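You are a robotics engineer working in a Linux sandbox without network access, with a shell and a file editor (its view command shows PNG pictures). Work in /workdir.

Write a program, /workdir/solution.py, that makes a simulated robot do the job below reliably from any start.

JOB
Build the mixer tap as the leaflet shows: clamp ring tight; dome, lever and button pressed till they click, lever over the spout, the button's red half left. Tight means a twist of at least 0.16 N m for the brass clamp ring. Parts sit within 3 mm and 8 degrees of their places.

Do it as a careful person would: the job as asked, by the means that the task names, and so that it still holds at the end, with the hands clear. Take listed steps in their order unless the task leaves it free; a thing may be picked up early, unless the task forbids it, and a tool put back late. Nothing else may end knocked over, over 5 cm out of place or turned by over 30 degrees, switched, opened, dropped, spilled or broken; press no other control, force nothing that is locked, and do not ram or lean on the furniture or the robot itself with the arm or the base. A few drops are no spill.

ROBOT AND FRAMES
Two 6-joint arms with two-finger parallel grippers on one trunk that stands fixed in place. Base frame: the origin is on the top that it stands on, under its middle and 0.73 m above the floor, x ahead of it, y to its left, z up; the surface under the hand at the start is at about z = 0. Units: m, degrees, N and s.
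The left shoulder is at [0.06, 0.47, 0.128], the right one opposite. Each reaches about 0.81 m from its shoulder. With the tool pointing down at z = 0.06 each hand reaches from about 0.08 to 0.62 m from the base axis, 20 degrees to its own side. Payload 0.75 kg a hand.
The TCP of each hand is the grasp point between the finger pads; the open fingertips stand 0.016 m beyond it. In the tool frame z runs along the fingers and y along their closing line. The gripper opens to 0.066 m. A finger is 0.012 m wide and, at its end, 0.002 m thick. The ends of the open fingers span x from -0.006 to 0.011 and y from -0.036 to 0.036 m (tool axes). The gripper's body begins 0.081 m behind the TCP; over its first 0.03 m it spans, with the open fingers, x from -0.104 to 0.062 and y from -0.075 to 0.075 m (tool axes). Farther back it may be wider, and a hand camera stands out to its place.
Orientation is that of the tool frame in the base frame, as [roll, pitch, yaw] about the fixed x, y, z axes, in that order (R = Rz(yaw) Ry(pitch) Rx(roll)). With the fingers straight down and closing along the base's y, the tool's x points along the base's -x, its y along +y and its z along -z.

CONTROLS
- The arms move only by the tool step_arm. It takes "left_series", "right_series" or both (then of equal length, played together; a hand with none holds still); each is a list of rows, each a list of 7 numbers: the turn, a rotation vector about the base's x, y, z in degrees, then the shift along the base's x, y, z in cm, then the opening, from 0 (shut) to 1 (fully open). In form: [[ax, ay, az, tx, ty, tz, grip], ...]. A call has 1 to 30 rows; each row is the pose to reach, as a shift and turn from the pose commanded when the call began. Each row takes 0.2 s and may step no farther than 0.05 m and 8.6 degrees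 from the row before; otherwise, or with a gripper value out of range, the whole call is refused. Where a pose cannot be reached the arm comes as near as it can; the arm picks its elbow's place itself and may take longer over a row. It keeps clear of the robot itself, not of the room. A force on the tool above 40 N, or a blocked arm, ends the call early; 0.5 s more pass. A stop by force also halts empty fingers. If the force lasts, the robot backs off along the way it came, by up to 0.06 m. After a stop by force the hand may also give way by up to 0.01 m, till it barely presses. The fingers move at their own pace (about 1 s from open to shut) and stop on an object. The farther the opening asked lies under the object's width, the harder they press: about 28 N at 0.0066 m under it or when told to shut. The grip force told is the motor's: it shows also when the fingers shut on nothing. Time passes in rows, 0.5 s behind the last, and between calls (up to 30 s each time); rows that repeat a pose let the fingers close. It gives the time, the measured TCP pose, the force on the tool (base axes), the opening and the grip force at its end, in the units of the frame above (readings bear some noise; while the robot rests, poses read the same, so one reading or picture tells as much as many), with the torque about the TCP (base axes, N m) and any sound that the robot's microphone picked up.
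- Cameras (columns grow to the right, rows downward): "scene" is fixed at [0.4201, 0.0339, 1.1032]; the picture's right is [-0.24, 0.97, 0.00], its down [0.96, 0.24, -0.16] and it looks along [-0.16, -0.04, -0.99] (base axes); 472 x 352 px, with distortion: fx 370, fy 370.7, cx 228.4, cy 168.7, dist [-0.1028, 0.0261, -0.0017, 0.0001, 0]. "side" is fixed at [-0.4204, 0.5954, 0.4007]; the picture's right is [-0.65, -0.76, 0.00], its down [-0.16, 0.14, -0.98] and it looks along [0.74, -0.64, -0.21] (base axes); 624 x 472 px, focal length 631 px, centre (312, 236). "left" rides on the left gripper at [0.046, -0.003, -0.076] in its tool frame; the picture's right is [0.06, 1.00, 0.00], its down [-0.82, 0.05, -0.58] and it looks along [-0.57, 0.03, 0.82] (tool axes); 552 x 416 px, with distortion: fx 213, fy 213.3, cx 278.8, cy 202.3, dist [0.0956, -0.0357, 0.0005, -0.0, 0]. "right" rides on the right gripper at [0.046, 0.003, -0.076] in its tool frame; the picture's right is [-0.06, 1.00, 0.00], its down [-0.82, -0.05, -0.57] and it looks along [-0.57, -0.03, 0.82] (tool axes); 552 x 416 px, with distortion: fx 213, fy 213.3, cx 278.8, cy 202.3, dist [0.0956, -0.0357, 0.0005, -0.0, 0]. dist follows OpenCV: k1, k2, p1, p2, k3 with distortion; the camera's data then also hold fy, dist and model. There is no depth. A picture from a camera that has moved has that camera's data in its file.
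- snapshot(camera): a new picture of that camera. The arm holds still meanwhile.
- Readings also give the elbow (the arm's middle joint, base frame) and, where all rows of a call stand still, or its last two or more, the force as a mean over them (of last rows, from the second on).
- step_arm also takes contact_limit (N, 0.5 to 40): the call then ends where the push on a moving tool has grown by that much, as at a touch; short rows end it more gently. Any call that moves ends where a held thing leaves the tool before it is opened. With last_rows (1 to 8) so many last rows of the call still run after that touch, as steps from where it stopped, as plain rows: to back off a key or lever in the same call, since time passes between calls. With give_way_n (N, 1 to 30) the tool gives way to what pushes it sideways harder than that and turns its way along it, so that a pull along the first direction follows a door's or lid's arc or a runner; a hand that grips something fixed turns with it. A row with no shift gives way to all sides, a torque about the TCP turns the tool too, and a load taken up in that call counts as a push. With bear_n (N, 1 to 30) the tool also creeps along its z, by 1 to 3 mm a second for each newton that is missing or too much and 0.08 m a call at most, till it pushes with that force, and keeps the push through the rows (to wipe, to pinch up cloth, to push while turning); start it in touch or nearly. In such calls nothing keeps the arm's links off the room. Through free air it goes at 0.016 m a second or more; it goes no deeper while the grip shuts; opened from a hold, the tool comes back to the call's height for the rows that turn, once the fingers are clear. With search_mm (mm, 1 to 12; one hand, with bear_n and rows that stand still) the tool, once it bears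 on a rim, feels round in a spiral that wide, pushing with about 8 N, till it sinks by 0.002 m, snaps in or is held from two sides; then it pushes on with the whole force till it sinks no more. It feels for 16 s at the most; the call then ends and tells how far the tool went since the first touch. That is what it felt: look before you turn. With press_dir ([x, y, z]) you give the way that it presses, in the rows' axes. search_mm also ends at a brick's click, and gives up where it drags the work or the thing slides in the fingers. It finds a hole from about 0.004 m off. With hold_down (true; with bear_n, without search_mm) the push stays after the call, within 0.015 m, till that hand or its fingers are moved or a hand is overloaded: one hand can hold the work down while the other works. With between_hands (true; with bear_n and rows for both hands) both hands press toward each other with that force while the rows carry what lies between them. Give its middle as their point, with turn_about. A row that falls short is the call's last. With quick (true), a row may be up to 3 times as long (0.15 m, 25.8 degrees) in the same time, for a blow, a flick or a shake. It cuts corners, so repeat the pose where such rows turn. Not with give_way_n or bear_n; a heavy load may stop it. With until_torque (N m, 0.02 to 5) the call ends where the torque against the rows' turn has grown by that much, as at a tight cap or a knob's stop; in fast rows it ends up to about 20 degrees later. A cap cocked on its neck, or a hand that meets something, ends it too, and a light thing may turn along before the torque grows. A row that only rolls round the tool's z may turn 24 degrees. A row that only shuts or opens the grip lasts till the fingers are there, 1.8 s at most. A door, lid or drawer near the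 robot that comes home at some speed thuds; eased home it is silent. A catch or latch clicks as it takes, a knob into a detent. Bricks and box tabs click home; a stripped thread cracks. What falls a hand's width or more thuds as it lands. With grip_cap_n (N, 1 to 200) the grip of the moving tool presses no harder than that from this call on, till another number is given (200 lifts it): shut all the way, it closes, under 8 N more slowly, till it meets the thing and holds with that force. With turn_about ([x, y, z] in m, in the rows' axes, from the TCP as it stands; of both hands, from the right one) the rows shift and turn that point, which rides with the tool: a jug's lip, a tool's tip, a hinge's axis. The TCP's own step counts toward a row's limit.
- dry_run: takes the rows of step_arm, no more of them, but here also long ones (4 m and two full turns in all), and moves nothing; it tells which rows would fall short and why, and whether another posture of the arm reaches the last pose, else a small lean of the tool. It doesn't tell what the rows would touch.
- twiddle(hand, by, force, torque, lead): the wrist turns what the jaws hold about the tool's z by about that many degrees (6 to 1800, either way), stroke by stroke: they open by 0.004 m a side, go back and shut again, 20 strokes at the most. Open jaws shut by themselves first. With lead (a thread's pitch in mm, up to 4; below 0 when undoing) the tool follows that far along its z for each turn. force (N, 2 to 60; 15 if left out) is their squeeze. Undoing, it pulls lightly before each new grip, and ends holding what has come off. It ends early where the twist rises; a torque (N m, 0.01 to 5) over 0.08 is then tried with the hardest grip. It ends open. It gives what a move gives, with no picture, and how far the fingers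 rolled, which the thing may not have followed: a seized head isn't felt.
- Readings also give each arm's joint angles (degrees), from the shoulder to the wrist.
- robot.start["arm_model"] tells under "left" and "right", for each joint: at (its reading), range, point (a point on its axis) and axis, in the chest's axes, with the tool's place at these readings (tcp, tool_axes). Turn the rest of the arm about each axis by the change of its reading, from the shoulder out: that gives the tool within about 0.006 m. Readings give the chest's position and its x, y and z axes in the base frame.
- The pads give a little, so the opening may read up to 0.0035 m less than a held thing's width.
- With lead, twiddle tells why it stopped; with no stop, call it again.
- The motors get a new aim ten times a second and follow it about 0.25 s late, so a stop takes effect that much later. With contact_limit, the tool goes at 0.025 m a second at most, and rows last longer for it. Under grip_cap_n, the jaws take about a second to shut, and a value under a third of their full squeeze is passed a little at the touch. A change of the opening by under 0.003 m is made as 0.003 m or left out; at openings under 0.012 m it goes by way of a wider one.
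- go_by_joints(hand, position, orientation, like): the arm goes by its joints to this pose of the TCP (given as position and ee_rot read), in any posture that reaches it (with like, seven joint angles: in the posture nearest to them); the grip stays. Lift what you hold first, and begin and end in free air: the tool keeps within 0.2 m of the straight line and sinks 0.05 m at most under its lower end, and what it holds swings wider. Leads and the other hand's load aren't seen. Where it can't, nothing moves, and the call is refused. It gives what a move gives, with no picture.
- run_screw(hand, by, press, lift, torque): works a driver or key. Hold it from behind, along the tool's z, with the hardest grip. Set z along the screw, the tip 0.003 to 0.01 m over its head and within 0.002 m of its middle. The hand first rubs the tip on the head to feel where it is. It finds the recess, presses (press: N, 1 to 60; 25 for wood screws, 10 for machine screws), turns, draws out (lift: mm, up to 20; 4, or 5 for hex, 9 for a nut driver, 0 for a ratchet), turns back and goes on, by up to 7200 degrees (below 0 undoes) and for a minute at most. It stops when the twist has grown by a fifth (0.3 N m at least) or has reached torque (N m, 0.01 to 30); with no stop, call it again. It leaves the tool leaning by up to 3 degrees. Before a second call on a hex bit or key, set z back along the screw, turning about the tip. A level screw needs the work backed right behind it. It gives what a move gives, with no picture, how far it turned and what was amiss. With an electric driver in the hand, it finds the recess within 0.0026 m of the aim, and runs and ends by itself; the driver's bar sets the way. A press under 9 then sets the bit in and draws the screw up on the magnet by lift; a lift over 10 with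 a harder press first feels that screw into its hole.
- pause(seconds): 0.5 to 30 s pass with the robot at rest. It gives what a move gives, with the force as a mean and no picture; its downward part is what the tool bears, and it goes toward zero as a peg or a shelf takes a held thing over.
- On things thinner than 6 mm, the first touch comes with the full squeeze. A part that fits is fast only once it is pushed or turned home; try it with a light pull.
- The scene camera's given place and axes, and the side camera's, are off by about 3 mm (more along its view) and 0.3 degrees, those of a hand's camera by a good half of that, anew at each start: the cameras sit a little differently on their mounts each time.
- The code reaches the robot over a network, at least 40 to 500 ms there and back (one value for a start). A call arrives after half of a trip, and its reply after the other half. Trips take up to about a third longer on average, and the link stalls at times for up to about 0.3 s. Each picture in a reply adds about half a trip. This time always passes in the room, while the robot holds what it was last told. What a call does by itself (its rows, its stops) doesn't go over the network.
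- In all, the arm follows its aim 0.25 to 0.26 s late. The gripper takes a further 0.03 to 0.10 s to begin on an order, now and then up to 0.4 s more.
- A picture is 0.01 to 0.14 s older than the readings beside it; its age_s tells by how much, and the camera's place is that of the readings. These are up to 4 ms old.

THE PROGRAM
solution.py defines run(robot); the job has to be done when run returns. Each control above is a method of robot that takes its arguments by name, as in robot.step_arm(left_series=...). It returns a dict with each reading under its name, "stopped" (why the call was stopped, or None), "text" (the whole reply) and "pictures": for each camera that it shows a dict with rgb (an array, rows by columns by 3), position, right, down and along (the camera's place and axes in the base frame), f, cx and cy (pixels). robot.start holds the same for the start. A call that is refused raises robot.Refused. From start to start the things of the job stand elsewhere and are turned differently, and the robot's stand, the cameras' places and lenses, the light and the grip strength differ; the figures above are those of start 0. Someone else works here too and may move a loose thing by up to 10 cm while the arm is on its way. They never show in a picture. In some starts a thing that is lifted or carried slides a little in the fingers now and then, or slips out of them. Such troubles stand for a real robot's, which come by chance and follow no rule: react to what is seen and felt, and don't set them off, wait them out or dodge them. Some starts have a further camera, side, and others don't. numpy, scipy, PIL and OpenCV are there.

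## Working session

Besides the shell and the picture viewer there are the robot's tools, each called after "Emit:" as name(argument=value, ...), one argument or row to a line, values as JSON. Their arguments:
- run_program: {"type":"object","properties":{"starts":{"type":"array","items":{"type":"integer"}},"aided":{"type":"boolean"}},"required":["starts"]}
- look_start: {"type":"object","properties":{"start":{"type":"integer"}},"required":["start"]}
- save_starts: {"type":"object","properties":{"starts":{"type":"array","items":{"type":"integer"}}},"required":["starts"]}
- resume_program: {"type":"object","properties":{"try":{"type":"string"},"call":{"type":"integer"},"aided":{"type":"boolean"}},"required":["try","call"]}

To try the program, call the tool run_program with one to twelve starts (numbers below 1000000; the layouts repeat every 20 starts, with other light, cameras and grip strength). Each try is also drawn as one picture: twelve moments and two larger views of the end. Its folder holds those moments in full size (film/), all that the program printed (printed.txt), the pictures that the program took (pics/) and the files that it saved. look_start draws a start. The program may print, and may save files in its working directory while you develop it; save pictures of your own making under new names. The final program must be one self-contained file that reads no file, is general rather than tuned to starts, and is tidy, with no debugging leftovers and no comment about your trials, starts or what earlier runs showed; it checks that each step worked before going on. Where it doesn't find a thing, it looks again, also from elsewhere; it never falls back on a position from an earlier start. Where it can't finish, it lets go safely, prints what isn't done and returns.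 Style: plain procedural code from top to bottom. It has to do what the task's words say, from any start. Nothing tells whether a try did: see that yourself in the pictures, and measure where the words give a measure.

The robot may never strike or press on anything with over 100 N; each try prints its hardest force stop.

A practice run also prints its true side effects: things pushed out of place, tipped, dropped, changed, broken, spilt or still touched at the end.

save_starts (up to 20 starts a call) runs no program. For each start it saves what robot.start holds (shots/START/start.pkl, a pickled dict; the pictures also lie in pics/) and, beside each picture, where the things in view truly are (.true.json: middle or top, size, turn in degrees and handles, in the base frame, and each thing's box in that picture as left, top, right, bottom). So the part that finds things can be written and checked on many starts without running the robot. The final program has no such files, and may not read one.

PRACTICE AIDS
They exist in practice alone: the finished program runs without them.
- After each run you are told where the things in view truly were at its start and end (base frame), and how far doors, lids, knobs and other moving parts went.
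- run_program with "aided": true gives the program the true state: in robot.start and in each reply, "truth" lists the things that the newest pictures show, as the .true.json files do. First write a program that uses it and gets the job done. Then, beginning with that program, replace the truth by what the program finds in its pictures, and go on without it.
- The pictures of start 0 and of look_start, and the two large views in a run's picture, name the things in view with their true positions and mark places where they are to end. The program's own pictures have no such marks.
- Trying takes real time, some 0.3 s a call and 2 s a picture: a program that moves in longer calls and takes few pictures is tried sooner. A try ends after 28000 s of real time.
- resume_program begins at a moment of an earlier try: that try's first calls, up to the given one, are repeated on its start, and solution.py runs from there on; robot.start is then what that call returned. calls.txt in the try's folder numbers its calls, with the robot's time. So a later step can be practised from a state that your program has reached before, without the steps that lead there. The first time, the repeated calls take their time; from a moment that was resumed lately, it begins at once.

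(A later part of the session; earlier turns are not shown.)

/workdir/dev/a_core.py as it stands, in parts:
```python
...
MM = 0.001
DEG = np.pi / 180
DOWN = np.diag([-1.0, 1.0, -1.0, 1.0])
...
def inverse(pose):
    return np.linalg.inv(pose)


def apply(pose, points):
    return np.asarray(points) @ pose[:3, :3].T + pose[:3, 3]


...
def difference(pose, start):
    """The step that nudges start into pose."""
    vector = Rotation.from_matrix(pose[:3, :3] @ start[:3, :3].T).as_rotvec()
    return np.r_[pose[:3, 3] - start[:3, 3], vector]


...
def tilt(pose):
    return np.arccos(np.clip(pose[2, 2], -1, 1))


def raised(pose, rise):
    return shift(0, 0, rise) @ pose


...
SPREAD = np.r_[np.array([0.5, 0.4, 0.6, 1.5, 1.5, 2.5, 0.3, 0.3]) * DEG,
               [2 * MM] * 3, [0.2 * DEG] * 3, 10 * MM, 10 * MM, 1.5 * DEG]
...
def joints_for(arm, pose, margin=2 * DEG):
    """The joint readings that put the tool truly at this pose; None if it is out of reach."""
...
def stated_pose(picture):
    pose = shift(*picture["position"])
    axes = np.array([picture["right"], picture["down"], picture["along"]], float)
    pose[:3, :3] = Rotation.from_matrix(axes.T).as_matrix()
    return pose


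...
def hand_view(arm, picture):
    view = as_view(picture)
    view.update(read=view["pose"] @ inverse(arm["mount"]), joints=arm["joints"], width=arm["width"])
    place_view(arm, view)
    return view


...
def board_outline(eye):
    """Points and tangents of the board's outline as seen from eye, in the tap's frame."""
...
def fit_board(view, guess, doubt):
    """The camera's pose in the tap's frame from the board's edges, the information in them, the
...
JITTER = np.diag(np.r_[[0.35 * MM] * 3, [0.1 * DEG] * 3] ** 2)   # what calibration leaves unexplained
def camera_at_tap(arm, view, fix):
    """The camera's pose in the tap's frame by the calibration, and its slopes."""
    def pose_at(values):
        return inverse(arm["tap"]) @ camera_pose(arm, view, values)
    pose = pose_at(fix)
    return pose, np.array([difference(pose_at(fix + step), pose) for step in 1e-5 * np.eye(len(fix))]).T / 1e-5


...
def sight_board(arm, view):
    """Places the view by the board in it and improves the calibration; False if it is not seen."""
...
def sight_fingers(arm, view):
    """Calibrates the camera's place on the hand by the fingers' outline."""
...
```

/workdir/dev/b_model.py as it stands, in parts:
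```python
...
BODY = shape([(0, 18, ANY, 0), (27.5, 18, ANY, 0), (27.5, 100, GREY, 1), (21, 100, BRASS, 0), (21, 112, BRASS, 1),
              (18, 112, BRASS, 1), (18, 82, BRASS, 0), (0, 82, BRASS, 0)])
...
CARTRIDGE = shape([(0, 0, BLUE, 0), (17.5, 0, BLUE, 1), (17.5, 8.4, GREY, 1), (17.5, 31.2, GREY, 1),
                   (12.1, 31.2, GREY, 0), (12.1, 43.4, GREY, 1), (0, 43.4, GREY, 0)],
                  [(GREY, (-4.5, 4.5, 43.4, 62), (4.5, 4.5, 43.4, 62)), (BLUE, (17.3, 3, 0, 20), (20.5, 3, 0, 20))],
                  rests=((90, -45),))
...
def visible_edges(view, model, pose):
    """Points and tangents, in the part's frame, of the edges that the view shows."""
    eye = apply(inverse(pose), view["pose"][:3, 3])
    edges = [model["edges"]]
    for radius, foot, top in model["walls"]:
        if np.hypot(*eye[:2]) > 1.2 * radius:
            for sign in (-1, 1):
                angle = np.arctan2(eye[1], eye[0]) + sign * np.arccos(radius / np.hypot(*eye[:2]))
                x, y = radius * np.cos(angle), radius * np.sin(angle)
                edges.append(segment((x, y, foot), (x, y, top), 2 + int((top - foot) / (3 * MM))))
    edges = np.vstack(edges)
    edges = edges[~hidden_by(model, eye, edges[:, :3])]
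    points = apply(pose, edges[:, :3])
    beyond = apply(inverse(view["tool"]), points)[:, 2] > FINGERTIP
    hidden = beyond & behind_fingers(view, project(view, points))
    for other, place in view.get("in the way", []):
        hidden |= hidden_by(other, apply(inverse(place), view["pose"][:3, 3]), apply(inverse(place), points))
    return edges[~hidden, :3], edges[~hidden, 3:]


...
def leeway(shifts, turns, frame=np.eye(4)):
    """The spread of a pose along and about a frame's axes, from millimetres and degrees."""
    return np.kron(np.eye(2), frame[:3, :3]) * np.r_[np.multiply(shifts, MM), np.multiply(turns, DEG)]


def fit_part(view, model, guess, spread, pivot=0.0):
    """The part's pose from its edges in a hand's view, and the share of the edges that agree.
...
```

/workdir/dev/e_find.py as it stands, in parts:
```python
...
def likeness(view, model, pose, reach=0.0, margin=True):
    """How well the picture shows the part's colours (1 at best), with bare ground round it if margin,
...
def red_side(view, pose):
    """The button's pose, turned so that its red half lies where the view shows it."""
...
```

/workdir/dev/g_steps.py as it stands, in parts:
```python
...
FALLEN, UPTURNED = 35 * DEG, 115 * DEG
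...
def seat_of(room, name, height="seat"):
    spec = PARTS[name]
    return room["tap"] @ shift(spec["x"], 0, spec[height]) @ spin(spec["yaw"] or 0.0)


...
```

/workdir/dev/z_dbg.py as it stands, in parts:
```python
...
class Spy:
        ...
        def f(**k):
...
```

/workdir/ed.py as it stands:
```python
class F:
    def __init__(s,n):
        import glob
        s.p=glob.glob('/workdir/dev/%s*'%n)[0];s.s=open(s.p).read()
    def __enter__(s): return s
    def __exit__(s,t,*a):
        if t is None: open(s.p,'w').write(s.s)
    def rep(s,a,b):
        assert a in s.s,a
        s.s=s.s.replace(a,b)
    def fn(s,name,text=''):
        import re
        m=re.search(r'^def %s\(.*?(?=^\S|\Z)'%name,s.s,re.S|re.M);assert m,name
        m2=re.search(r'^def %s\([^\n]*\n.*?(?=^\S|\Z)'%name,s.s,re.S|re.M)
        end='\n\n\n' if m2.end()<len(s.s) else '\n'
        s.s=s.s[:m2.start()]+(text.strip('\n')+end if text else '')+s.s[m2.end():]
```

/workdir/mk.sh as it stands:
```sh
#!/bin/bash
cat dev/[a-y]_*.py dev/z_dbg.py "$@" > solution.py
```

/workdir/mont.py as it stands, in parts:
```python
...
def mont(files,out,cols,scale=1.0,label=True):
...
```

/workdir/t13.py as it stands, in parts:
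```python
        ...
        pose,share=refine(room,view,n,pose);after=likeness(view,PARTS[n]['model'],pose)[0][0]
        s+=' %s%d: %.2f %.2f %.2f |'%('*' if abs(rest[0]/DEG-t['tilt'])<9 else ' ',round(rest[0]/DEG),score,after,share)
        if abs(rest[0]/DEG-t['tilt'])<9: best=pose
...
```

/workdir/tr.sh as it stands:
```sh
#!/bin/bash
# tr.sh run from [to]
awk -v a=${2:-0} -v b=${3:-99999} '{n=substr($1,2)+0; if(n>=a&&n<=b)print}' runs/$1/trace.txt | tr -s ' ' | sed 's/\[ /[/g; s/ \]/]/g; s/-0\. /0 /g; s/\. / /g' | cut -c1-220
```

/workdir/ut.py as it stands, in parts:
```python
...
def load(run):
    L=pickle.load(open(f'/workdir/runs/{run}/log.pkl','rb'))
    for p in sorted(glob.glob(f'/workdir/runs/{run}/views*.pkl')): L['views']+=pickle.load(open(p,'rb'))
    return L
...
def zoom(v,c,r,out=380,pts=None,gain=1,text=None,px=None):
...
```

View /workdir/runs/036_start222/film.png

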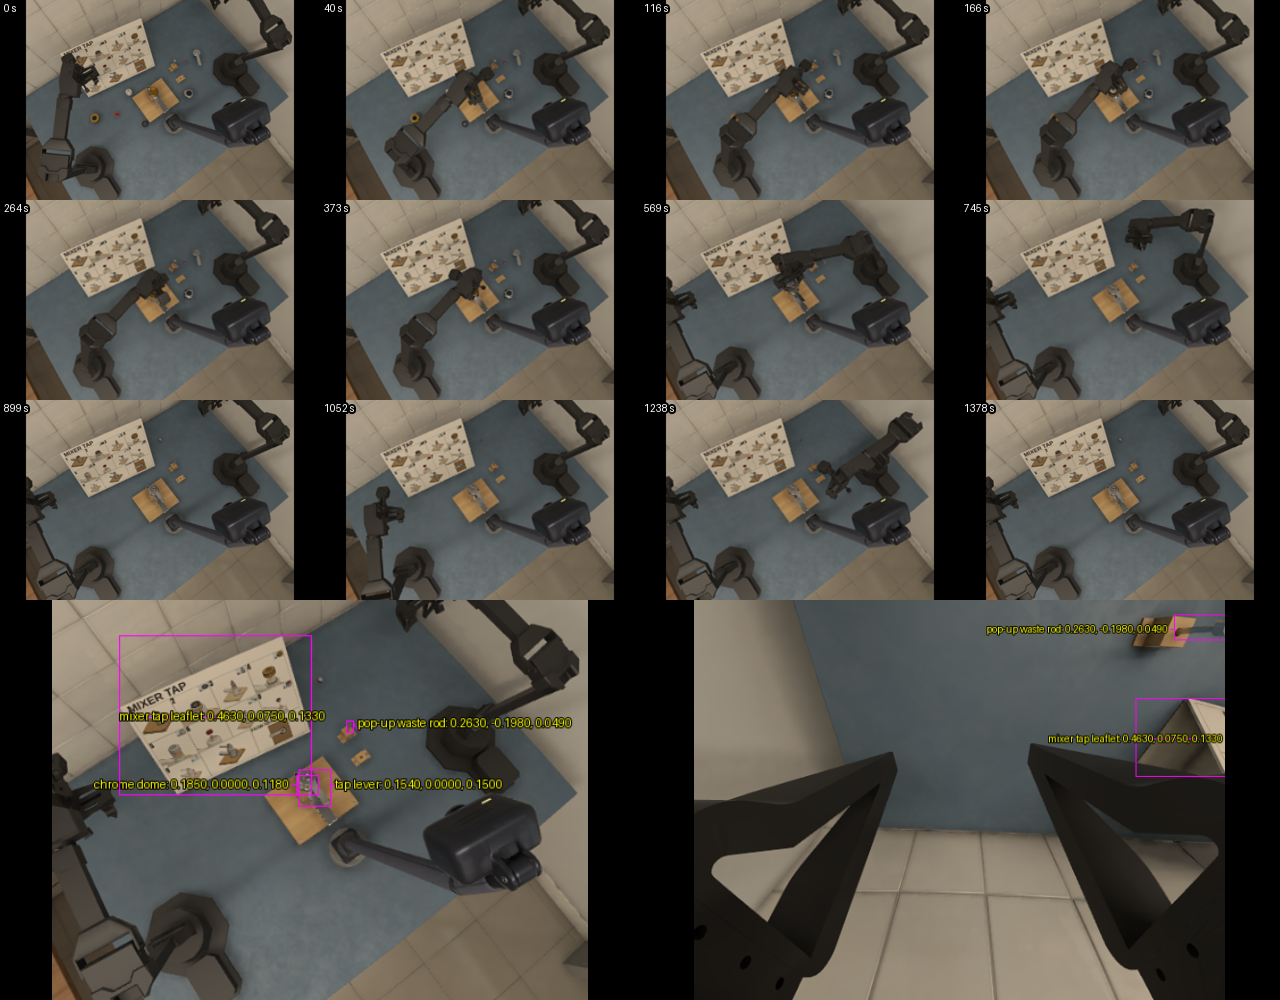

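```bash
cd /workdir && cat mont.py; python3 - <<'E'
import json,glob
for p in sorted(glob.glob('runs/036_start222/pics/*.json')):
    n=int(p.split('/')[-1][:3])
    if 380<n<600:
        j=json.load(open(p)); print(p.split('/')[-1][:-5],[round(x*1000) for x in j['position']],end=' | ')
E
```

```text
import sys,cv2,numpy as np
def mont(files,out,cols,scale=1.0,label=True):
    ims=[]
    for f in files:
        im=cv2.imread(f) if isinstance(f,str) else f
        im=cv2.resize(im,None,fx=scale,fy=scale,interpolation=cv2.INTER_CUBIC if scale>1 else cv2.INTER_AREA)
        if label and isinstance(f,str): cv2.putText(im,f[-28:],(3,12),0,0.4,(0,255,255),1)
        ims.append(im)
    h=max(i.shape[0] for i in ims);w=max(i.shape[1] for i in ims)
    rows=(len(ims)+cols-1)//cols
    M=np.zeros((rows*h,cols*w,3),np.uint8)
    for k,i in enumerate(ims):
        M[k//cols*h:k//cols*h+i.shape[0],k%cols*w:k%cols*w+i.shape[1]]=i
    cv2.imwrite(out,M)
if __name__=='__main__':
    mont(sys.argv[4:],sys.argv[1],int(sys.argv[2]),float(sys.argv[3]))
382_right [170, -36, 272] | 386_right [168, -37, 267] | 398_right [205, -319, 201] | 400_right [276, -317, 161] | 403_scene [-71, 178, 1079] | 405_right [223, -341, 207] | 407_right [296, -366, 161] | 409_right [272, -299, 155] | 416_right [240, -268, 208] | 418_right [336, -316, 158] | 420_right [258, -310, 153] | 422_right [234, -330, 118] | 425_right [217, -338, 86] | 429_right [302, -242, 202] | 431_right [277, -342, 162] | 435_right [278, -298, 153] | 441_right [245, -329, 110] | 444_right [250, -321, 95] | 449_right [244, -296, 203] | 451_right [345, -337, 160] | 454_right [311, -273, 153] | 456_right [307, -274, 128] | 459_right [300, -269, 109] | 463_right [263, -247, 202] | 465_right [360, -296, 162] | 467_right [278, -255, 142] | 469_right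 [296, -242, 116] | 473_right [303, -238, 92] | 477_right [304, -237, 134] | 486_right [392, -314, 200] | 488_right [451, -357, 164] | 490_right [441, -342, 143] | 492_right [442, -344, 117] | 498_right [441, -343, 93] | 501_right [441, -342, 136] | 511_right [398, -271, 203] | 513_right [428, -200, 165] | 515_right [449, -193, 144] | 518_right [464, -187, 111] | 522_right [471, -187, 92] | 527_right [486, -300, 203] | 532_right [486, -195, 164] | 536_right [428, -247, 149] | 538_right [426, -242, 126] | 541_right [425, -241, 104] | 545_right [521, -262, 206] | 547_right [430, -335, 136] | 549_right [448, -188, 143] | 554_right [392, -241, 200] | 556_right [449, -191, 166] | 560_right [401, -272, 201] | 562_right [413, -265, 164] | 564_scene [-71, 178, 1079] | 566_right [398, -266, 204] | 568_right [414, -264, 161] | 571_right [-157, -284, 203] | 574_right [245, -214, 284] | 576_right [229, -233, 201] | 578_right [214, -402, 285] | 581_right [89, -227, 284] | 583_right [49, -278, 287] | 586_left [250, 218, 288] | 589_left [440, 410, 178] | 592_left [94, 234, 289] | 594_left [-4, 174, 177] | 599_right [-167, -156, 131] | 
```

```bash
cd /workdir && sed -n 375,400p runs/036_start222/calls.txt | tr '\n' ';'; python3 mont.py v/a.png 4 0.6 $(for n in 386 398 400 405 407 409 416 418 420 422 425 429 435 441 444 449; do echo runs/036_start222/pics/${n}_right.png; done)
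```

```text
375 643.5 s snapshot;376 648.7 s step_arm;377 648.9 s snapshot;378 650.5 s step_arm;379 650.7 s snapshot;380 652.1 s step_arm;381 653.3 s step_arm;382 653.5 s snapshot;383 655.2 s step_arm;384 657.5 s step_arm;385 663.7 s step_arm;386 664.0 s snapshot;387 669.1 s step_arm;388 669.3 s snapshot;389 677.7 s step_arm;390 678.8 s step_arm;391 679.2 s snapshot;392 681.2 s step_arm;393 682.5 s step_arm;394 683.5 s step_arm;395 684.4 s step_arm;396 685.4 s step_arm;397 685.6 s snapshot;398 687.0 s step_arm;399 688.2 s step_arm;400 688.4 s snapshot;
```

View /workdir/v/a.png

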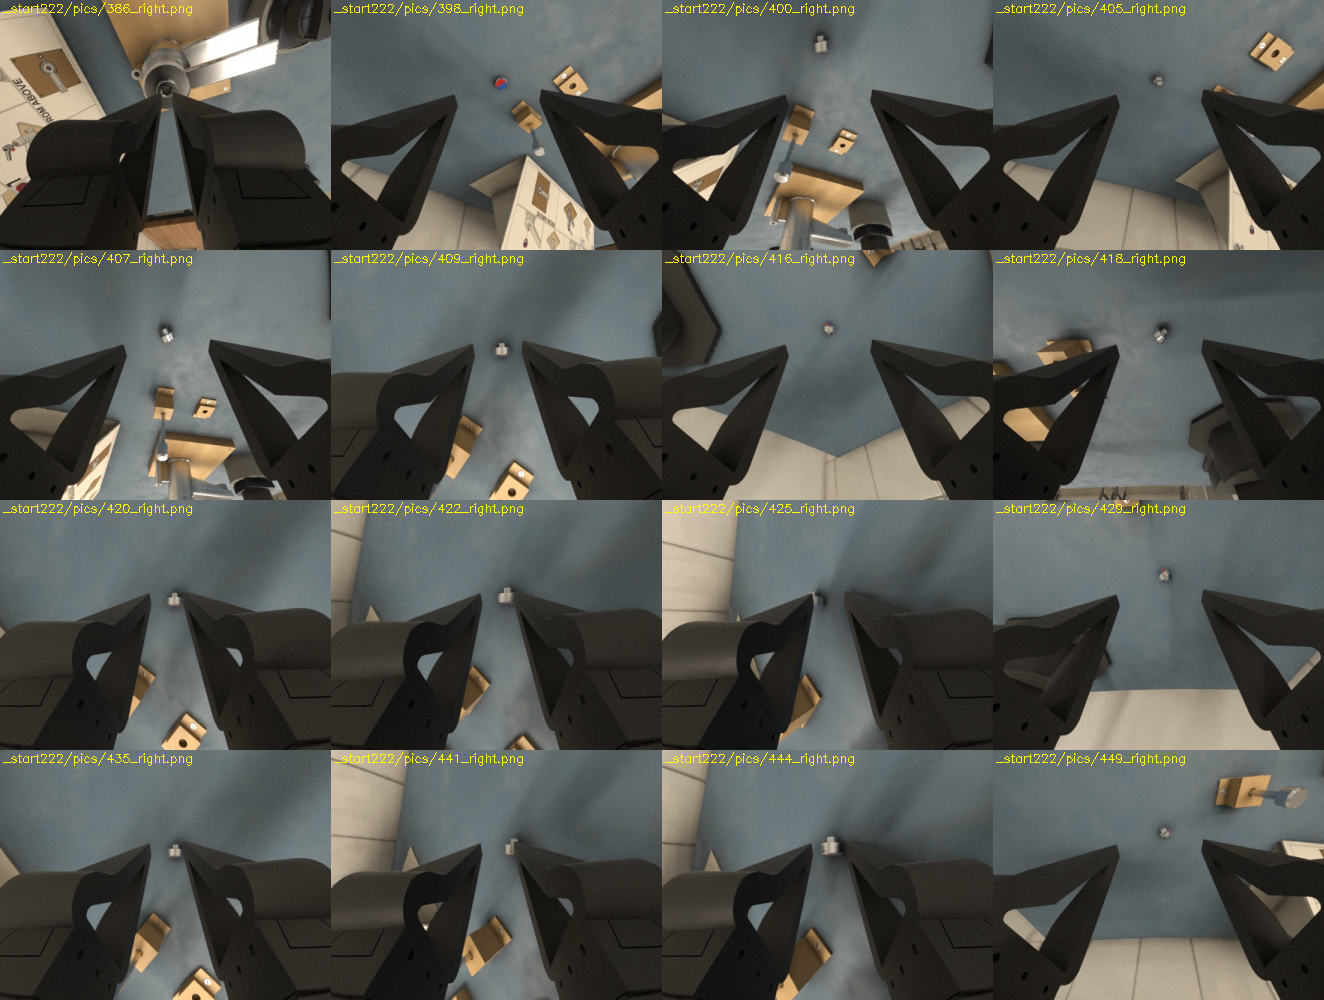

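```bash
cd /workdir && cat > pp.py <<'E'
import json,glob,sys
for p in sorted(glob.glob('runs/%s/pics/*.json'%sys.argv[1]),key=lambda p:int(p.split('/')[-1].split('_')[0])):
    n=int(p.split('/')[-1].split('_')[0])
    if int(sys.argv[2])<n<int(sys.argv[3]):
        j=json.load(open(p)); print(p.split('/')[-1][:-5].replace('ight','').replace('eft',''),*[round(x*1000) for x in j['position']],end=' | ')
E
python3 pp.py 036_start223 120 420
```

```text
136_l 214 69 245 | 141_l 173 104 277 | 144_l 213 270 209 | 146_l 224 260 150 | 148_l 222 260 127 | 153_l 224 261 100 | 157_l 222 262 144 | 160_l 150 77 280 | 162_l 149 74 247 | 174_l 203 287 214 | 176_l 228 262 160 | 178_l 229 261 135 | 184_l 228 260 108 | 188_l 227 260 153 | 191_l 166 69 286 | 194_l 166 64 255 | 206_l 208 286 212 | 209_l 230 263 157 | 211_l 231 261 136 | 218_l 232 261 108 | 221_l 231 262 154 | 225_l 166 67 287 | 228_l 166 70 258 | 229_l 166 70 258 | 233_l 166 72 261 | 235_l 165 72 256 | 238_l 163 73 260 | 240_l 164 71 256 | 242_l 165 73 261 | 245_l 165 70 249 | 247_l 164 72 257 | 259_l 204 287 221 | 261_l 223 270 160 | 263_l 224 268 135 | 268_l 225 267 109 | 271_l 224 267 154 | 274_l 169 67 288 | 277_l 164 64 253 | 278_l 163 64 252 | 281_l 164 68 254 | 283_l 167 67 253 | 288_l 171 71 256 | 290_l 168 68 253 | 292_l 170 70 259 | 294_l 170 70 253 | 297_l 167 71 257 | 300_l 167 68 252 | 302_l 167 70 257 | 304_l 167 68 251 | 306_l 167 69 256 | 308_l 169 69 250 | 310_l 169 70 256 | 312_l 168 68 251 | 314_l 168 69 256 | 316_l 168 69 252 | 319_l 168 71 258 | 321_l 168 66 248 | 333_l 204 344 213 | 335_l 212 328 157 | 337_l 212 328 133 | 344_l 214 326 107 | 347_l 212 326 152 | 350_l 164 70 286 | 355_l 166 66 240 | 356_l 166 66 240 | 360_l 166 68 246 | 364_l 165 66 240 | 368_l 166 68 246 | 371_l 165 66 240 | 374_l 167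 68 243 | 376_l 166 67 241 | 382_l 166 69 247 | 385_l 164 66 240 | 388_l 165 68 242 | 392_l 165 66 239 | 396_l 166 68 242 | 399_l 165 66 239 | 402_l 165 68 242 | 404_l 165 66 241 | 407_l 166 68 245 | 410_l 166 68 240 | 413_l 166 70 245 | 415_l 167 67 240 | 
```

```bash
cd /workdir && cat > pm.py <<'E'
"""pm.py RUN cols scale x0 y0 x1 y1 n n n..."""
import sys,glob,cv2
from mont import mont
a=sys.argv;x0,y0,x1,y1=map(int,a[4:8]);ims=[]
for n in a[8:]:
    p=glob.glob('runs/%s/pics/%03d_*.png'%(a[1],int(n)))[0]
    im=cv2.imread(p)[y0:y1,x0:x1].copy();cv2.putText(im,n,(3,14),0,0.5,(0,255,255),1);ims.append(im)
mont(ims,'v/a.png',int(a[2]),float(a[3]))
E
python3 pm.py 036_start223 4 1.1 130 30 430 280 153 157 160 162 188 191 194 228 245 277 321 355
```

```text
(no output)
```

View /workdir/v/a.png

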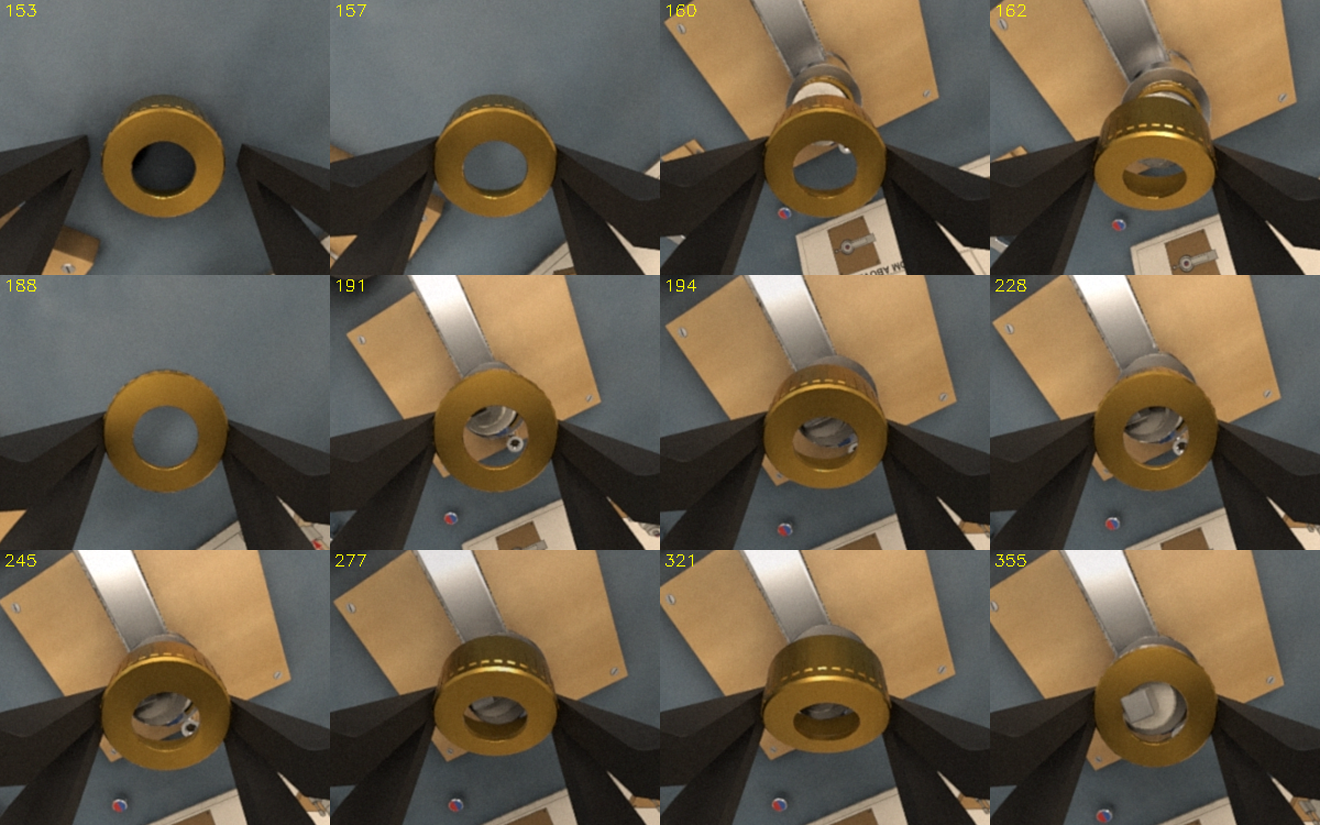

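```bash
cd /workdir && cat > /tmp/e1.py <<'E'
from ed import F
with F('e_') as f:
    f.rep('''def red_side(view, pose):
    """The button's pose, turned so that its red half lies where the view shows it."""
''','''def red_side(view, name, pose):
    """The pose, turned so that an upright button's red half lies where the view shows it."""
    if name != "button" or tilt(pose) > FALLEN:
        return pose
''')
with F('g_') as f:
    f.rep('''    pose = red_side(view, pose) if name == "button" else pose
''','''    pose = red_side(view, name, pose)
''')
    f.rep('''    return red_side(view, pose) if name == "button" else pose, share''','''    return red_side(view, name, pose), share''')
    f.rep('''    if held["name"] == "button" and tilt(pose) < FALLEN:
        pose = red_side(view, pose)
''','''    pose = red_side(view, held["name"], pose)
''')
with F('z_') as f:
    f.rep("> 1100","> 1300")
E
PYTHONPATH=. python3 /tmp/e1.py && grep -n red_side dev/*.py && ./mk.sh
```

```text
dev/e_find.py:261:def red_side(view, name, pose):
dev/g_steps.py:141:    pose = red_side(view, name, pose)
dev/g_steps.py:145:    return red_side(view, name, pose), share
dev/g_steps.py:305:        pose = red_side(view, name, pose)
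dev/g_steps.py:370:    pose = red_side(view, held["name"], pose)
```

Emit:
run_program(
  starts=[223,222,225],
  aided=true,
)

```text
start 223: the program ran to its end; ended at 752 s after 503 calls; force stops 0; side effects: none; picture: runs/037_start223/film.png
truly, at the start (base frame, m): rubber foot seal middle [0.048, 0.216, 0.004], turned -167.0 degrees; tap cartridge middle [0.269, 0.312, 0.031], turned 130.0 degrees; red limiter ring middle [0.154, 0.335, 0.005], turned -111.0 degrees; pop-up waste rod middle [0.265, -0.15, 0.049], turned -90.0 degrees; brass clamp ring middle [0.249, 0.219, 0.01], turned -85.0 degrees; chrome dome middle [0.036, -0.102, 0.018], turned 96.0 degrees; tap lever middle [0.266, -0.228, 0.015], turned 109.0 degrees; hot and cold button middle [0.309, -0.075, 0.007], turned 85.0 degrees; mixer tap leaflet middle [0.451, 0.125, 0.133], turned -88.0 degrees
truly, at the end (base frame, m): rubber foot seal middle [0.184, 0.051, 0.086], turned -151.0 degrees; tap cartridge middle [0.186, 0.05, 0.121], turned -88.0 degrees; pop-up waste rod middle [0.235, 0.05, 0.063], turned 171.0 degrees; brass clamp ring middle [0.185, 0.05, 0.116], turned -40.0 degrees; chrome dome middle [0.185, 0.05, 0.118], turned 117.0 degrees; tap lever middle [0.154, 0.049, 0.15], turned -88.0 degrees; hot and cold button middle [0.185, 0.05, 0.166], turned -90.0 degrees; mixer tap leaflet middle [0.451, 0.125, 0.133], turned -88.0 degrees
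dome: it has moved
The tap is built.

start 222: the program ran to its end; ended at 963 s after 652 calls; force stops 0; side effects: none; picture: runs/037_start222/film.png
truly, at the start (base frame, m): rubber foot seal middle [0.091, 0.124, 0.004], turned 138.0 degrees; tap cartridge middle [0.286, 0.096, 0.031], turned -111.0 degrees; red limiter ring middle [0.223, 0.219, 0.005], turned 48.0 degrees; pop-up waste rod middle [0.265, -0.2, 0.049], turned -90.0 degrees; brass clamp ring middle [0.273, 0.329, 0.01], turned -174.0 degrees; chrome dome middle [0.084, -0.167, 0.018], turned 89.0 degrees; tap lever middle [0.228, -0.351, 0.015], turned -117.0 degrees; hot and cold button middle [0.252, -0.274, 0.007], turned 72.0 degrees; mixer tap leaflet middle [0.463, 0.075, 0.133], turned -99.0 degrees
truly, at the end (base frame, m): rubber foot seal middle [0.185, 0.0, 0.086], turned 137.0 degrees; tap cartridge middle [0.186, -0.001, 0.121], turned -90.0 degrees; red limiter ring middle [0.185, 0.0, 0.138], turned 18.0 degrees; pop-up waste rod middle [0.235, 0.0, 0.063], turned -135.0 degrees; brass clamp ring middle [0.185, 0.0, 0.116], turned -144.0 degrees; chrome dome middle [0.185, 0.0, 0.118], turned -2.0 degrees; tap lever middle [0.154, -0.001, 0.15], turned -89.0 degrees; hot and cold button middle [0.185, -0.001, 0.166], turned -89.0 degrees; mixer tap leaflet middle [0.463, 0.075, 0.133], turned -99.0 degrees
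foot seal: it has moved
The tap is built.

start 225: the program ran to its end; ended at 845 s after 540 calls; force stops 0; side effects: none; picture: runs/037_start225/film.png
truly, at the start (base frame, m): rubber foot seal middle [0.445, 0.378, 0.004], turned 38.0 degrees; tap cartridge middle [0.414, 0.165, 0.031], turned -46.0 degrees; red limiter ring middle [0.206, 0.268, 0.005], turned 67.0 degrees; pop-up waste rod middle [0.415, -0.2, 0.049], turned -90.0 degrees; brass clamp ring middle [0.131, 0.124, 0.01], turned 131.0 degrees; chrome dome middle [0.178, -0.218, 0.018], turned -99.0 degrees; tap lever middle [0.454, -0.401, 0.015], turned -35.0 degrees; hot and cold button middle [0.288, -0.145, 0.007], turned -40.0 degrees; mixer tap leaflet middle [0.593, 0.094, 0.133], turned -85.0 degrees
truly, at the end (base frame, m): rubber foot seal middle [0.335, 0.0, 0.086], turned 89.0 degrees; tap cartridge middle [0.337, 0.001, 0.121], turned -92.0 degrees; red limiter ring middle [0.335, 0.001, 0.138], turned -156.0 degrees; pop-up waste rod middle [0.385, 0.0, 0.063], turned 75.0 degrees; brass clamp ring middle [0.335, 0.0, 0.116], turned 174.0 degrees; chrome dome middle [0.335, 0.0, 0.118], turned 54.0 degrees; tap lever middle [0.304, 0.002, 0.15], turned -92.0 degrees; hot and cold button middle [0.335, 0.001, 0.166], turned -90.0 degrees
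The tap is built.
```

```bash
cd /workdir && cat runs/036_start223/pics/000_left.json | tr -d ' \n'; echo; cat runs/037_start223/pics/000_left.json | tr -d ' \n'; echo; python3 pp.py 036_start223 0 165; echo; echo; python3 pp.py 037_start223 0 165; echo; ./tr.sh 037_start223 0 175 | grep -v "plan\|survey\|sight\|inspect"
```

```text
{"position":[0.3239,0.4637,0.3679],"right":[-0.0596,0.9982,0.0032],"down":[0.8254,0.0475,0.5626],"along":[0.5614,0.0362,-0.8268],"f":213.0,"cx":278.8,"cy":202.3,"fy":213.3,"dist":[0.0956,-0.0357,0.0005,-0.0,0],"model":"radial","age_s":0.117}
{"position":[0.3239,0.4637,0.3679],"right":[-0.0596,0.9982,0.0032],"down":[0.8254,0.0475,0.5626],"along":[0.5614,0.0362,-0.8268],"f":213.0,"cx":278.8,"cy":202.3,"fy":213.3,"dist":[0.0956,-0.0357,0.0005,-0.0,0],"model":"radial","age_s":0.117}
003_scene -2 -88 1204 | 004_r 283 -441 342 | 007_r 166 -50 317 | 009_r 105 -13 247 | 012_r 210 -19 245 | 014_r 227 34 276 | 017_r 154 -92 232 | 019_r 134 39 249 | 020_l 283 443 343 | 026_l 158 147 315 | 028_l 112 130 250 | 031_l 219 129 246 | 033_l 236 66 276 | 036_l 164 205 238 | 038_l 146 71 255 | 042_r 226 -198 256 | 045_r 160 -196 255 | 047_scene -2 -88 1204 | 049_r 302 -202 256 | 053_l 42 288 207 | 056_l 46 252 144 | 058_l 46 251 121 | 063_l 45 251 106 | 067_l 45 250 151 | 071_l 180 86 239 | 074_l 178 82 227 | 081_l 180 80 218 | 086_l 172 96 237 | 089_l 215 344 234 | 091_l 210 405 184 | 093_l 232 297 194 | 096_l 232 298 170 | 099_l 234 297 146 | 102_l 232 296 192 | 105_l 232 67 278 | 110_l 234 64 265 | 136_l 214 69 245 | 141_l 173 104 277 | 144_l 213 270 209 | 146_l 224 260 150 | 148_l 222 260 127 | 153_l 224 261 100 | 157_l 222 262 144 | 160_l 150 77 280 | 162_l 149 74 247 | 

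003_scene -2 -88 1204 | 004_r 283 -441 342 | 007_r 167 -50 318 | 009_r 104 -12 245 | 012_r 210 -19 247 | 014_r 228 34 277 | 017_r 155 -93 230 | 019_r 134 38 248 | 020_l 283 443 343 | 026_l 158 147 314 | 028_l 111 129 251 | 031_l 219 129 246 | 033_l 236 67 275 | 036_l 163 206 239 | 038_l 146 71 255 | 042_r 224 -198 254 | 046_l 40 288 206 | 049_l 46 254 143 | 051_l 46 251 121 | 057_l 45 252 106 | 060_l 45 252 152 | 064_l 180 86 244 | 070_l 179 82 226 | 078_l 179 80 220 | 084_l 174 96 236 | 086_l 215 345 234 | 089_l 210 406 184 | 091_l 230 298 193 | 093_l 233 296 171 | 099_l 234 296 146 | 102_l 232 295 192 | 105_l 234 66 280 | 108_l 233 66 266 | 139_l 231 67 231 | 145_l 171 106 278 | 147_l 214 272 209 | 149_l 222 262 151 | 151_l 223 262 126 | 156_l 223 260 100 | 159_l 222 260 144 | 162_l 148 67 277 | 
[3] tap 1.49 208
[3] leaflet 1.78 [354.8 124.2] 1.5
[16] calibrated 6 [8 -1.1] -0.1324
[31] calibrated 6 [-16.1 -7.2] -0.772
[31] leaflet 1.77 [346.8 124.] 1.5
[34] STEP foot seal
[49] held 0.645 [0.2 1 -2.5 -0.3 0 -0.] ERR [-0.1 -0.2 -1.4] yaw 0 | true [-136 167 45.] tilt 1
[52] held 0.493 [-0.4 1.2 -1.9 -0.2 0 0.] ERR [-0.8 0 -1.5] yaw 0 | true [1 2 136.5] tilt 1
[57] held 0.493 [-0.2 1.2 -1.3 -0.3 -0.1 -0.] ERR [0.7 -0.3 -0.6] yaw 0 | true [-1 0 117.] tilt 2
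[64] held 0.486 [-0.3 1.4 -1.5 -0.1 -0.1 -0.] ERR [-0.4 -0.5 -1.2] yaw 0 | true [-1 0 111.] tilt 3
[64] dip 0.11 5.9
[65] sunk 0.1099
[69] on tap 0.885 0.636 [-0.9 0.4 29.9 -0.2 -0.1 0.] ERR [0.1 0.4 1.9] yaw 0 | true [-1 0 110.] tilt 3
[69] STEP cartridge
[73] lug 0.497 0.0214 ERR [-3.1 0.3 0.] yaw -22 | true [85.1 263 0.] tilt 0
[85] held 0.715 [1.2 1.4 0.6 1.1 -0.4 -0.] ERR [-2.8 0.2 0.4] yaw 1 | true [85.4 262.4 45.5] tilt 1
[87] held 0.447 [-1.8 -0.9 0.7 -0.7 0.8 0.] ERR [-0.2 0.2 1.8] yaw 1 | true [1.5 0 137.5] tilt 1
[90] held 0.502 [-1.4 -1 0.5 -0.7 0.6 0.] ERR [0.2 -0.2 1.4] yaw 1 | true [-0.5 1 124.5] tilt 1
[118] held 0.577 [-4.6 0.3 1.7 0.6 4.2 0.1] ERR [-0.5 0 1.4] yaw 0 | true [0.5 0 90.] tilt 0
[118] dip 0.0913 0.5
[119] sunk 0.0913
[123] on tap 0.822 0.856 [0.7 -0.1 1.3 -0.3 -0.7 0.7] ERR [-0.3 0 1.3] yaw 2 | true [0.5 0 90.] tilt 0
[123] STEP clamp ring
[136] held 0.89 [-0.3 0.5 -0.2 -0.5 -0.3 0.] ERR [-2 0.2 0.1] yaw 0 | true [63 169 43.5] tilt 0
[139] held 0.793 [-0.5 0.3 -0.1 0 -0.4 -0.] ERR [0.5 0.4 0.6] yaw 0 | true [-2 1 171.] tilt 1
[145] held 0.703 [-0.9 0.2 0.2 0.1 0.2 0.] ERR [-0.8 -0.3 1.1] yaw 0 | true [0 1 121.5] tilt 3
[145] guide 0.533 [0.4 -0.7] ERR [0.2 -0.7 -0.] yaw 2 | true [0.5 0 90.] tilt 0
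[151] held 0.633 [-0.8 0.4 0 -0.3 1.4 0.1] ERR [0 -0.1 1.1] yaw 0 | true [0 0 111.5] tilt 3
[151] dip 0.1127 0.6
[152] sunk 0.1132
[156] on tap 0.662 0.709 [0.1 0.4 6.3 -0.2 -0.2 0.] ERR [0 0.4 1.3] yaw 0 | true [0 0 111.] tilt 0
[161] stroke 228.0 0.0
[166] stroke 228.0 0.0
[172] stroke 228.0 0.0
```

```bash
cd /workdir && cat > t20.py <<'E'
from ut import *
import copy
L=load('037_start223')
c,room=L['rooms']['foot seal']
def pic(run,n):
    p=glob.glob('runs/%s/pics/%03d_*.png'%(run,n))[0]
    j=json.load(open(p[:-3]+'json'));j['rgb']=cv2.imread(p)[...,::-1];return j
def mk(arm,run,n,width=.066):
    p=pic(run,n);read=stated_pose(p)@inverse(arm['mount'])
    a0=dict(arm,fix=arm['fix']*0);arm['joints']=joints_for(a0,read,0);arm['read']=read;arm['width']=width
    return hand_view(arm,p)
if __name__=='__main__':
  for run,ns in (('036_start223',[26,28,31,33,36,38,71,74,86,105,110,141,160,162,191,194,225,228]),('037_start223',[26,28,31,33,36,38,64,70,84,105,108,145,162])):
    arm=copy.deepcopy(room['arms'][0]);arm['fix']*=0;arm['doubt']=np.diag(SPREAD**2)
    sight_fingers(arm,mk(arm,run,20));ims=[]
    for n in ns:
        v=mk(arm,run,n);g=v['tool'].copy()
        guess,sl=camera_at_tap(arm,v,arm['fix']);cnt=fit_board(v,guess,sl@arm['doubt']@sl.T+JITTER)[3]
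        ok=sight_board(arm,v)
        print(n,ok,cnt,difference(v['tool'],g)/np.repeat([MM,DEG],3),(inverse(arm['tap'])@v['tool'])[:3,3]/MM)
        if n>100: ims.append(zoom(v,(276,208),276,440,[apply(arm['tap'],board_outline(apply(inverse(arm['tap']),v['pose'][:3,3]))[0])],text=n))
    mont(ims[:6],'v/%s.png'%run[:3],3)
E
python3 t20.py
```

```text
26 True 196 [  0.6 -11.2  -2.4   0.2  -4.8  -3.7] [-21.4  38.2 236.3]
28 True 152 [-0.4  0.2  0.1 -0.1 -0.1  0.1] [-39.9  40.4 168.5]
31 True 169 [-0.2  1.  -0.7 -0.1 -0.3  0.1] [  0.8  32.  169.1]
33 True 165 [-1.  -0.3 -0.3 -0.  -0.2  0. ] [ -1.5  -0.5 199.9]
36 True 112 [ 0.5  2.2 -0.   0.1 -0.   0. ] [-19.  102.  158.9]
38 True 133 [ 0.4 -0.2  0.3 -0.  -0.   0. ] [  0.6   1.1 171.3]
71 True 122 [ 0.4 -0.2 -0.1  0.  -0.   0. ] [  2.8  -2.2 149.3]
74 True 115 [ 0.3 -0.6  0.  -0.1 -0.   0. ] [ -0.1  -4.4 136.6]
86 True 111 [ 0.2 -0.4  0.3 -0.1 -0.  -0. ] [ -1.1  -7.7 155.7]
105 True 160 [-0.3 -0.2 -0.1 -0.   0.1  0. ] [ -2.5   0.8 201. ]
110 True 152 [-0.2  0.3 -0.8  0.1  0.   0. ] [ -1.7  -1.  187.7]
141 True 126 [ 0.2 -0.2  0.1 -0.  -0.  -0. ] [ -0.2   0.4 195.6]
160 True 130 [ 0.1 -0.1  0.1 -0.  -0.  -0. ] [  0.8  -1.2 194.6]
162 True 108 [ 0.2 -0.1  0.3 -0.  -0.   0. ] [ -0.3  -5.4 162.6]
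191 True 137 [ 0.3 -0.3  0.1 -0.1 -0.  -0.1] [  3.   -1.9 193. ]
194 True 118 [ 0.4  0.   0.3  0.  -0.1  0. ] [  3.2  -8.  162. ]
225 True 136 [ 0.2 -0.1  0.1 -0.  -0.  -0. ] [  3.7  -4.7 193.7]
228 True 124 [ 0.2 -0.1  0.1 -0.  -0.   0. ] [  5.1  -3.1 166.3]
26 True 196 [  0.9 -11.3  -2.4   0.3  -4.8  -3.8] [-21.2  38.2 236.1]
28 True 153 [-0.4  0.3 -0.2 -0.1 -0.1  0.1] [-40.2  40.1 169.1]
31 True 170 [-0.3  0.6 -0.7 -0.1 -0.3  0.1] [  1.6  31.6 168.8]
33 True 173 [-1.  -0.2 -0.2  0.  -0.3  0. ] [ -1.1   0.  199.5]
36 True 109 [0.4 2.1 0.5 0.1 0.  0.1] [-18.9 101.6 160. ]
38 True 132 [ 0.4 -0.1  0.4 -0.  -0.1 -0. ] [  0.6   0.3 170.8]
64 True 124 [-0.  -0.4 -0.1 -0.   0.   0. ] [  1.5  -2.5 154.4]
70 True 115 [ 0.3 -0.2  0.1  0.  -0.   0. ] [  0.8  -5.1 135.1]
84 True 110 [ 0.1 -0.2  0.5 -0.  -0.  -0. ] [  0.6  -7.2 154.3]
105 True 154 [-0.3 -0.  -0.1  0.   0.   0. ] [ -1.2   0.1 202.8]
108 True 156 [-0.6 -0.5  0.1 -0.1  0.1  0. ] [ -3.1   0.7 189.6]
145 True 128 [ 0.2 -0.2  0.1 -0.  -0.1 -0.1] [ -1.2   1.6 196.3]
162 True 111 [ 0.1 -0.3  0.1 -0.1 -0.  -0. ] [  1.2   0.5 191.4]
```

View /workdir/v/036.png

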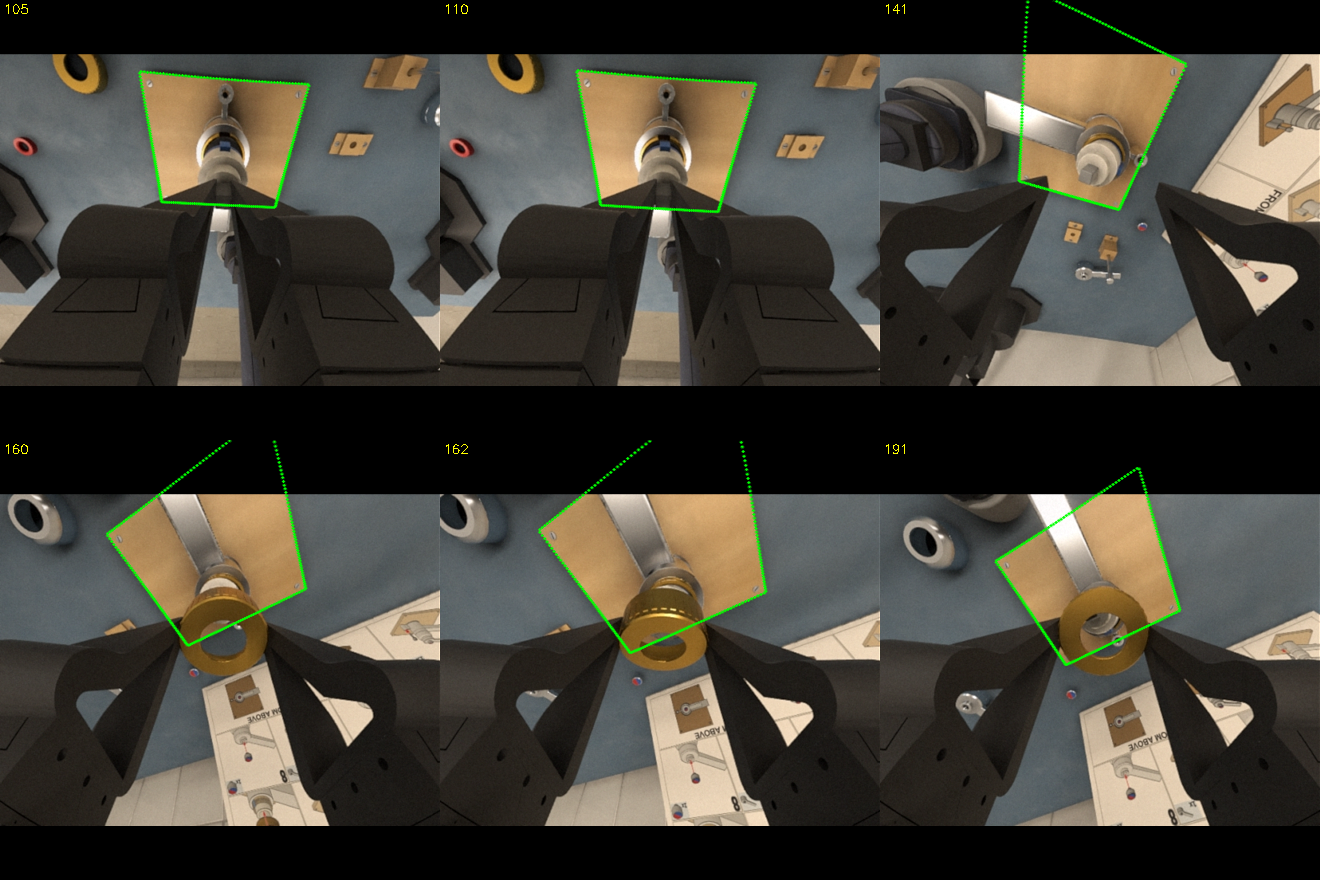

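```bash
cd /workdir && cat > t21.py <<'E'
from t20 import *
ims=[]
for run,ns,n2 in (('036_start223',[26,28,31,33,36,38,71,74,86,105,110,141],136),('037_start223',[26,28,31,33,36,38,64,70,84,105,108,145],139)):
    arm=copy.deepcopy(room['arms'][0]);arm['fix']*=0;arm['doubt']=np.diag(SPREAD**2)
    sight_fingers(arm,mk(arm,run,20))
    for n in ns:
        v=mk(arm,run,n);sight_board(arm,v)
    w=mk(arm,run,n2,.008);print('tool',(inverse(arm['tap'])@w['tool'])[:3,3]/MM, tilt(w['tool']@DOWN)/DEG)
    seat=seat_of(room,'cartridge');v['in the way']=[(BODY,room['tap'])];M=CARTRIDGE
    P=[]
    for k,z in enumerate([0,3,8,13,18,23,28]):
        pose,share=fit_part(v,M,raised(seat,z*MM),leeway((3,3,3),(8,8,10)) if k else leeway((.8,.8,2.5),(1,1,5)),M['middle'][2])
        print(z,'%.2f %.2f'%(share,likeness(v,M,pose,margin=False)[0][0]),difference(pose,seat)/np.repeat([MM,DEG],3));P.append(pose)
    c=apply(seat,[0,0,.04])
    ims+=[zoom(w,c,.05,330),zoom(v,c,.04,330)]+[zoom(v,c,.04,330,[apply(p,visible_edges(v,M,p)[0])]) for p in (P[0],P[3])]
mont(ims,'v/a.png',4)
E
python3 t21.py
```

```text
tool [-12.6   0.4 165.3] 8.278056154330882
0 0.43 0.86 [ 0.4 -0.3  1.1 -0.3  0.4  3.4]
3 0.50 0.82 [-6.3  2.1  4.5  2.2  9.  12.1]
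8 0.42 0.91 [-5.  -1.3  8.8 -6.8  5.2  6.6]
13 0.39 0.94 [ -6.6  -7.2  13.9 -18.7   5.4 -11.1]
18 0.47 0.87 [-3.2  1.4 19.8 -4.1 -2.  -7. ]
23 0.51 0.82 [-3.8  2.1 23.6 -3.7 -1.3 -5.1]
28 0.54 0.81 [-2.6  1.2 26.8 -7.3 -2.5  2.2]
tool [ -2.4   0.1 153.8] 2.98871642809451
0 0.86 0.82 [ 0.6 -0.1  1.3 -0.3 -0.7  0.7]
3 0.82 0.83 [ 0.8 -0.4  2.1 -0.9 -1.   1.8]
8 0.85 0.82 [ 0.9 -0.4  3.1 -1.1 -1.4 -0.7]
13 0.71 0.81 [ 1.3 -1.6  6.4 -3.7 -2.4 -1. ]
18 0.65 0.77 [ 1.  -1.1 10.7 -4.3 -2.6 -2. ]
23 0.48 0.73 [  0.5  -0.7  17.   -5.7  -4.3 -12. ]
28 0.43 0.49 [ 0.2  1.5 26.3  6.  -1.9 -7.6]
```

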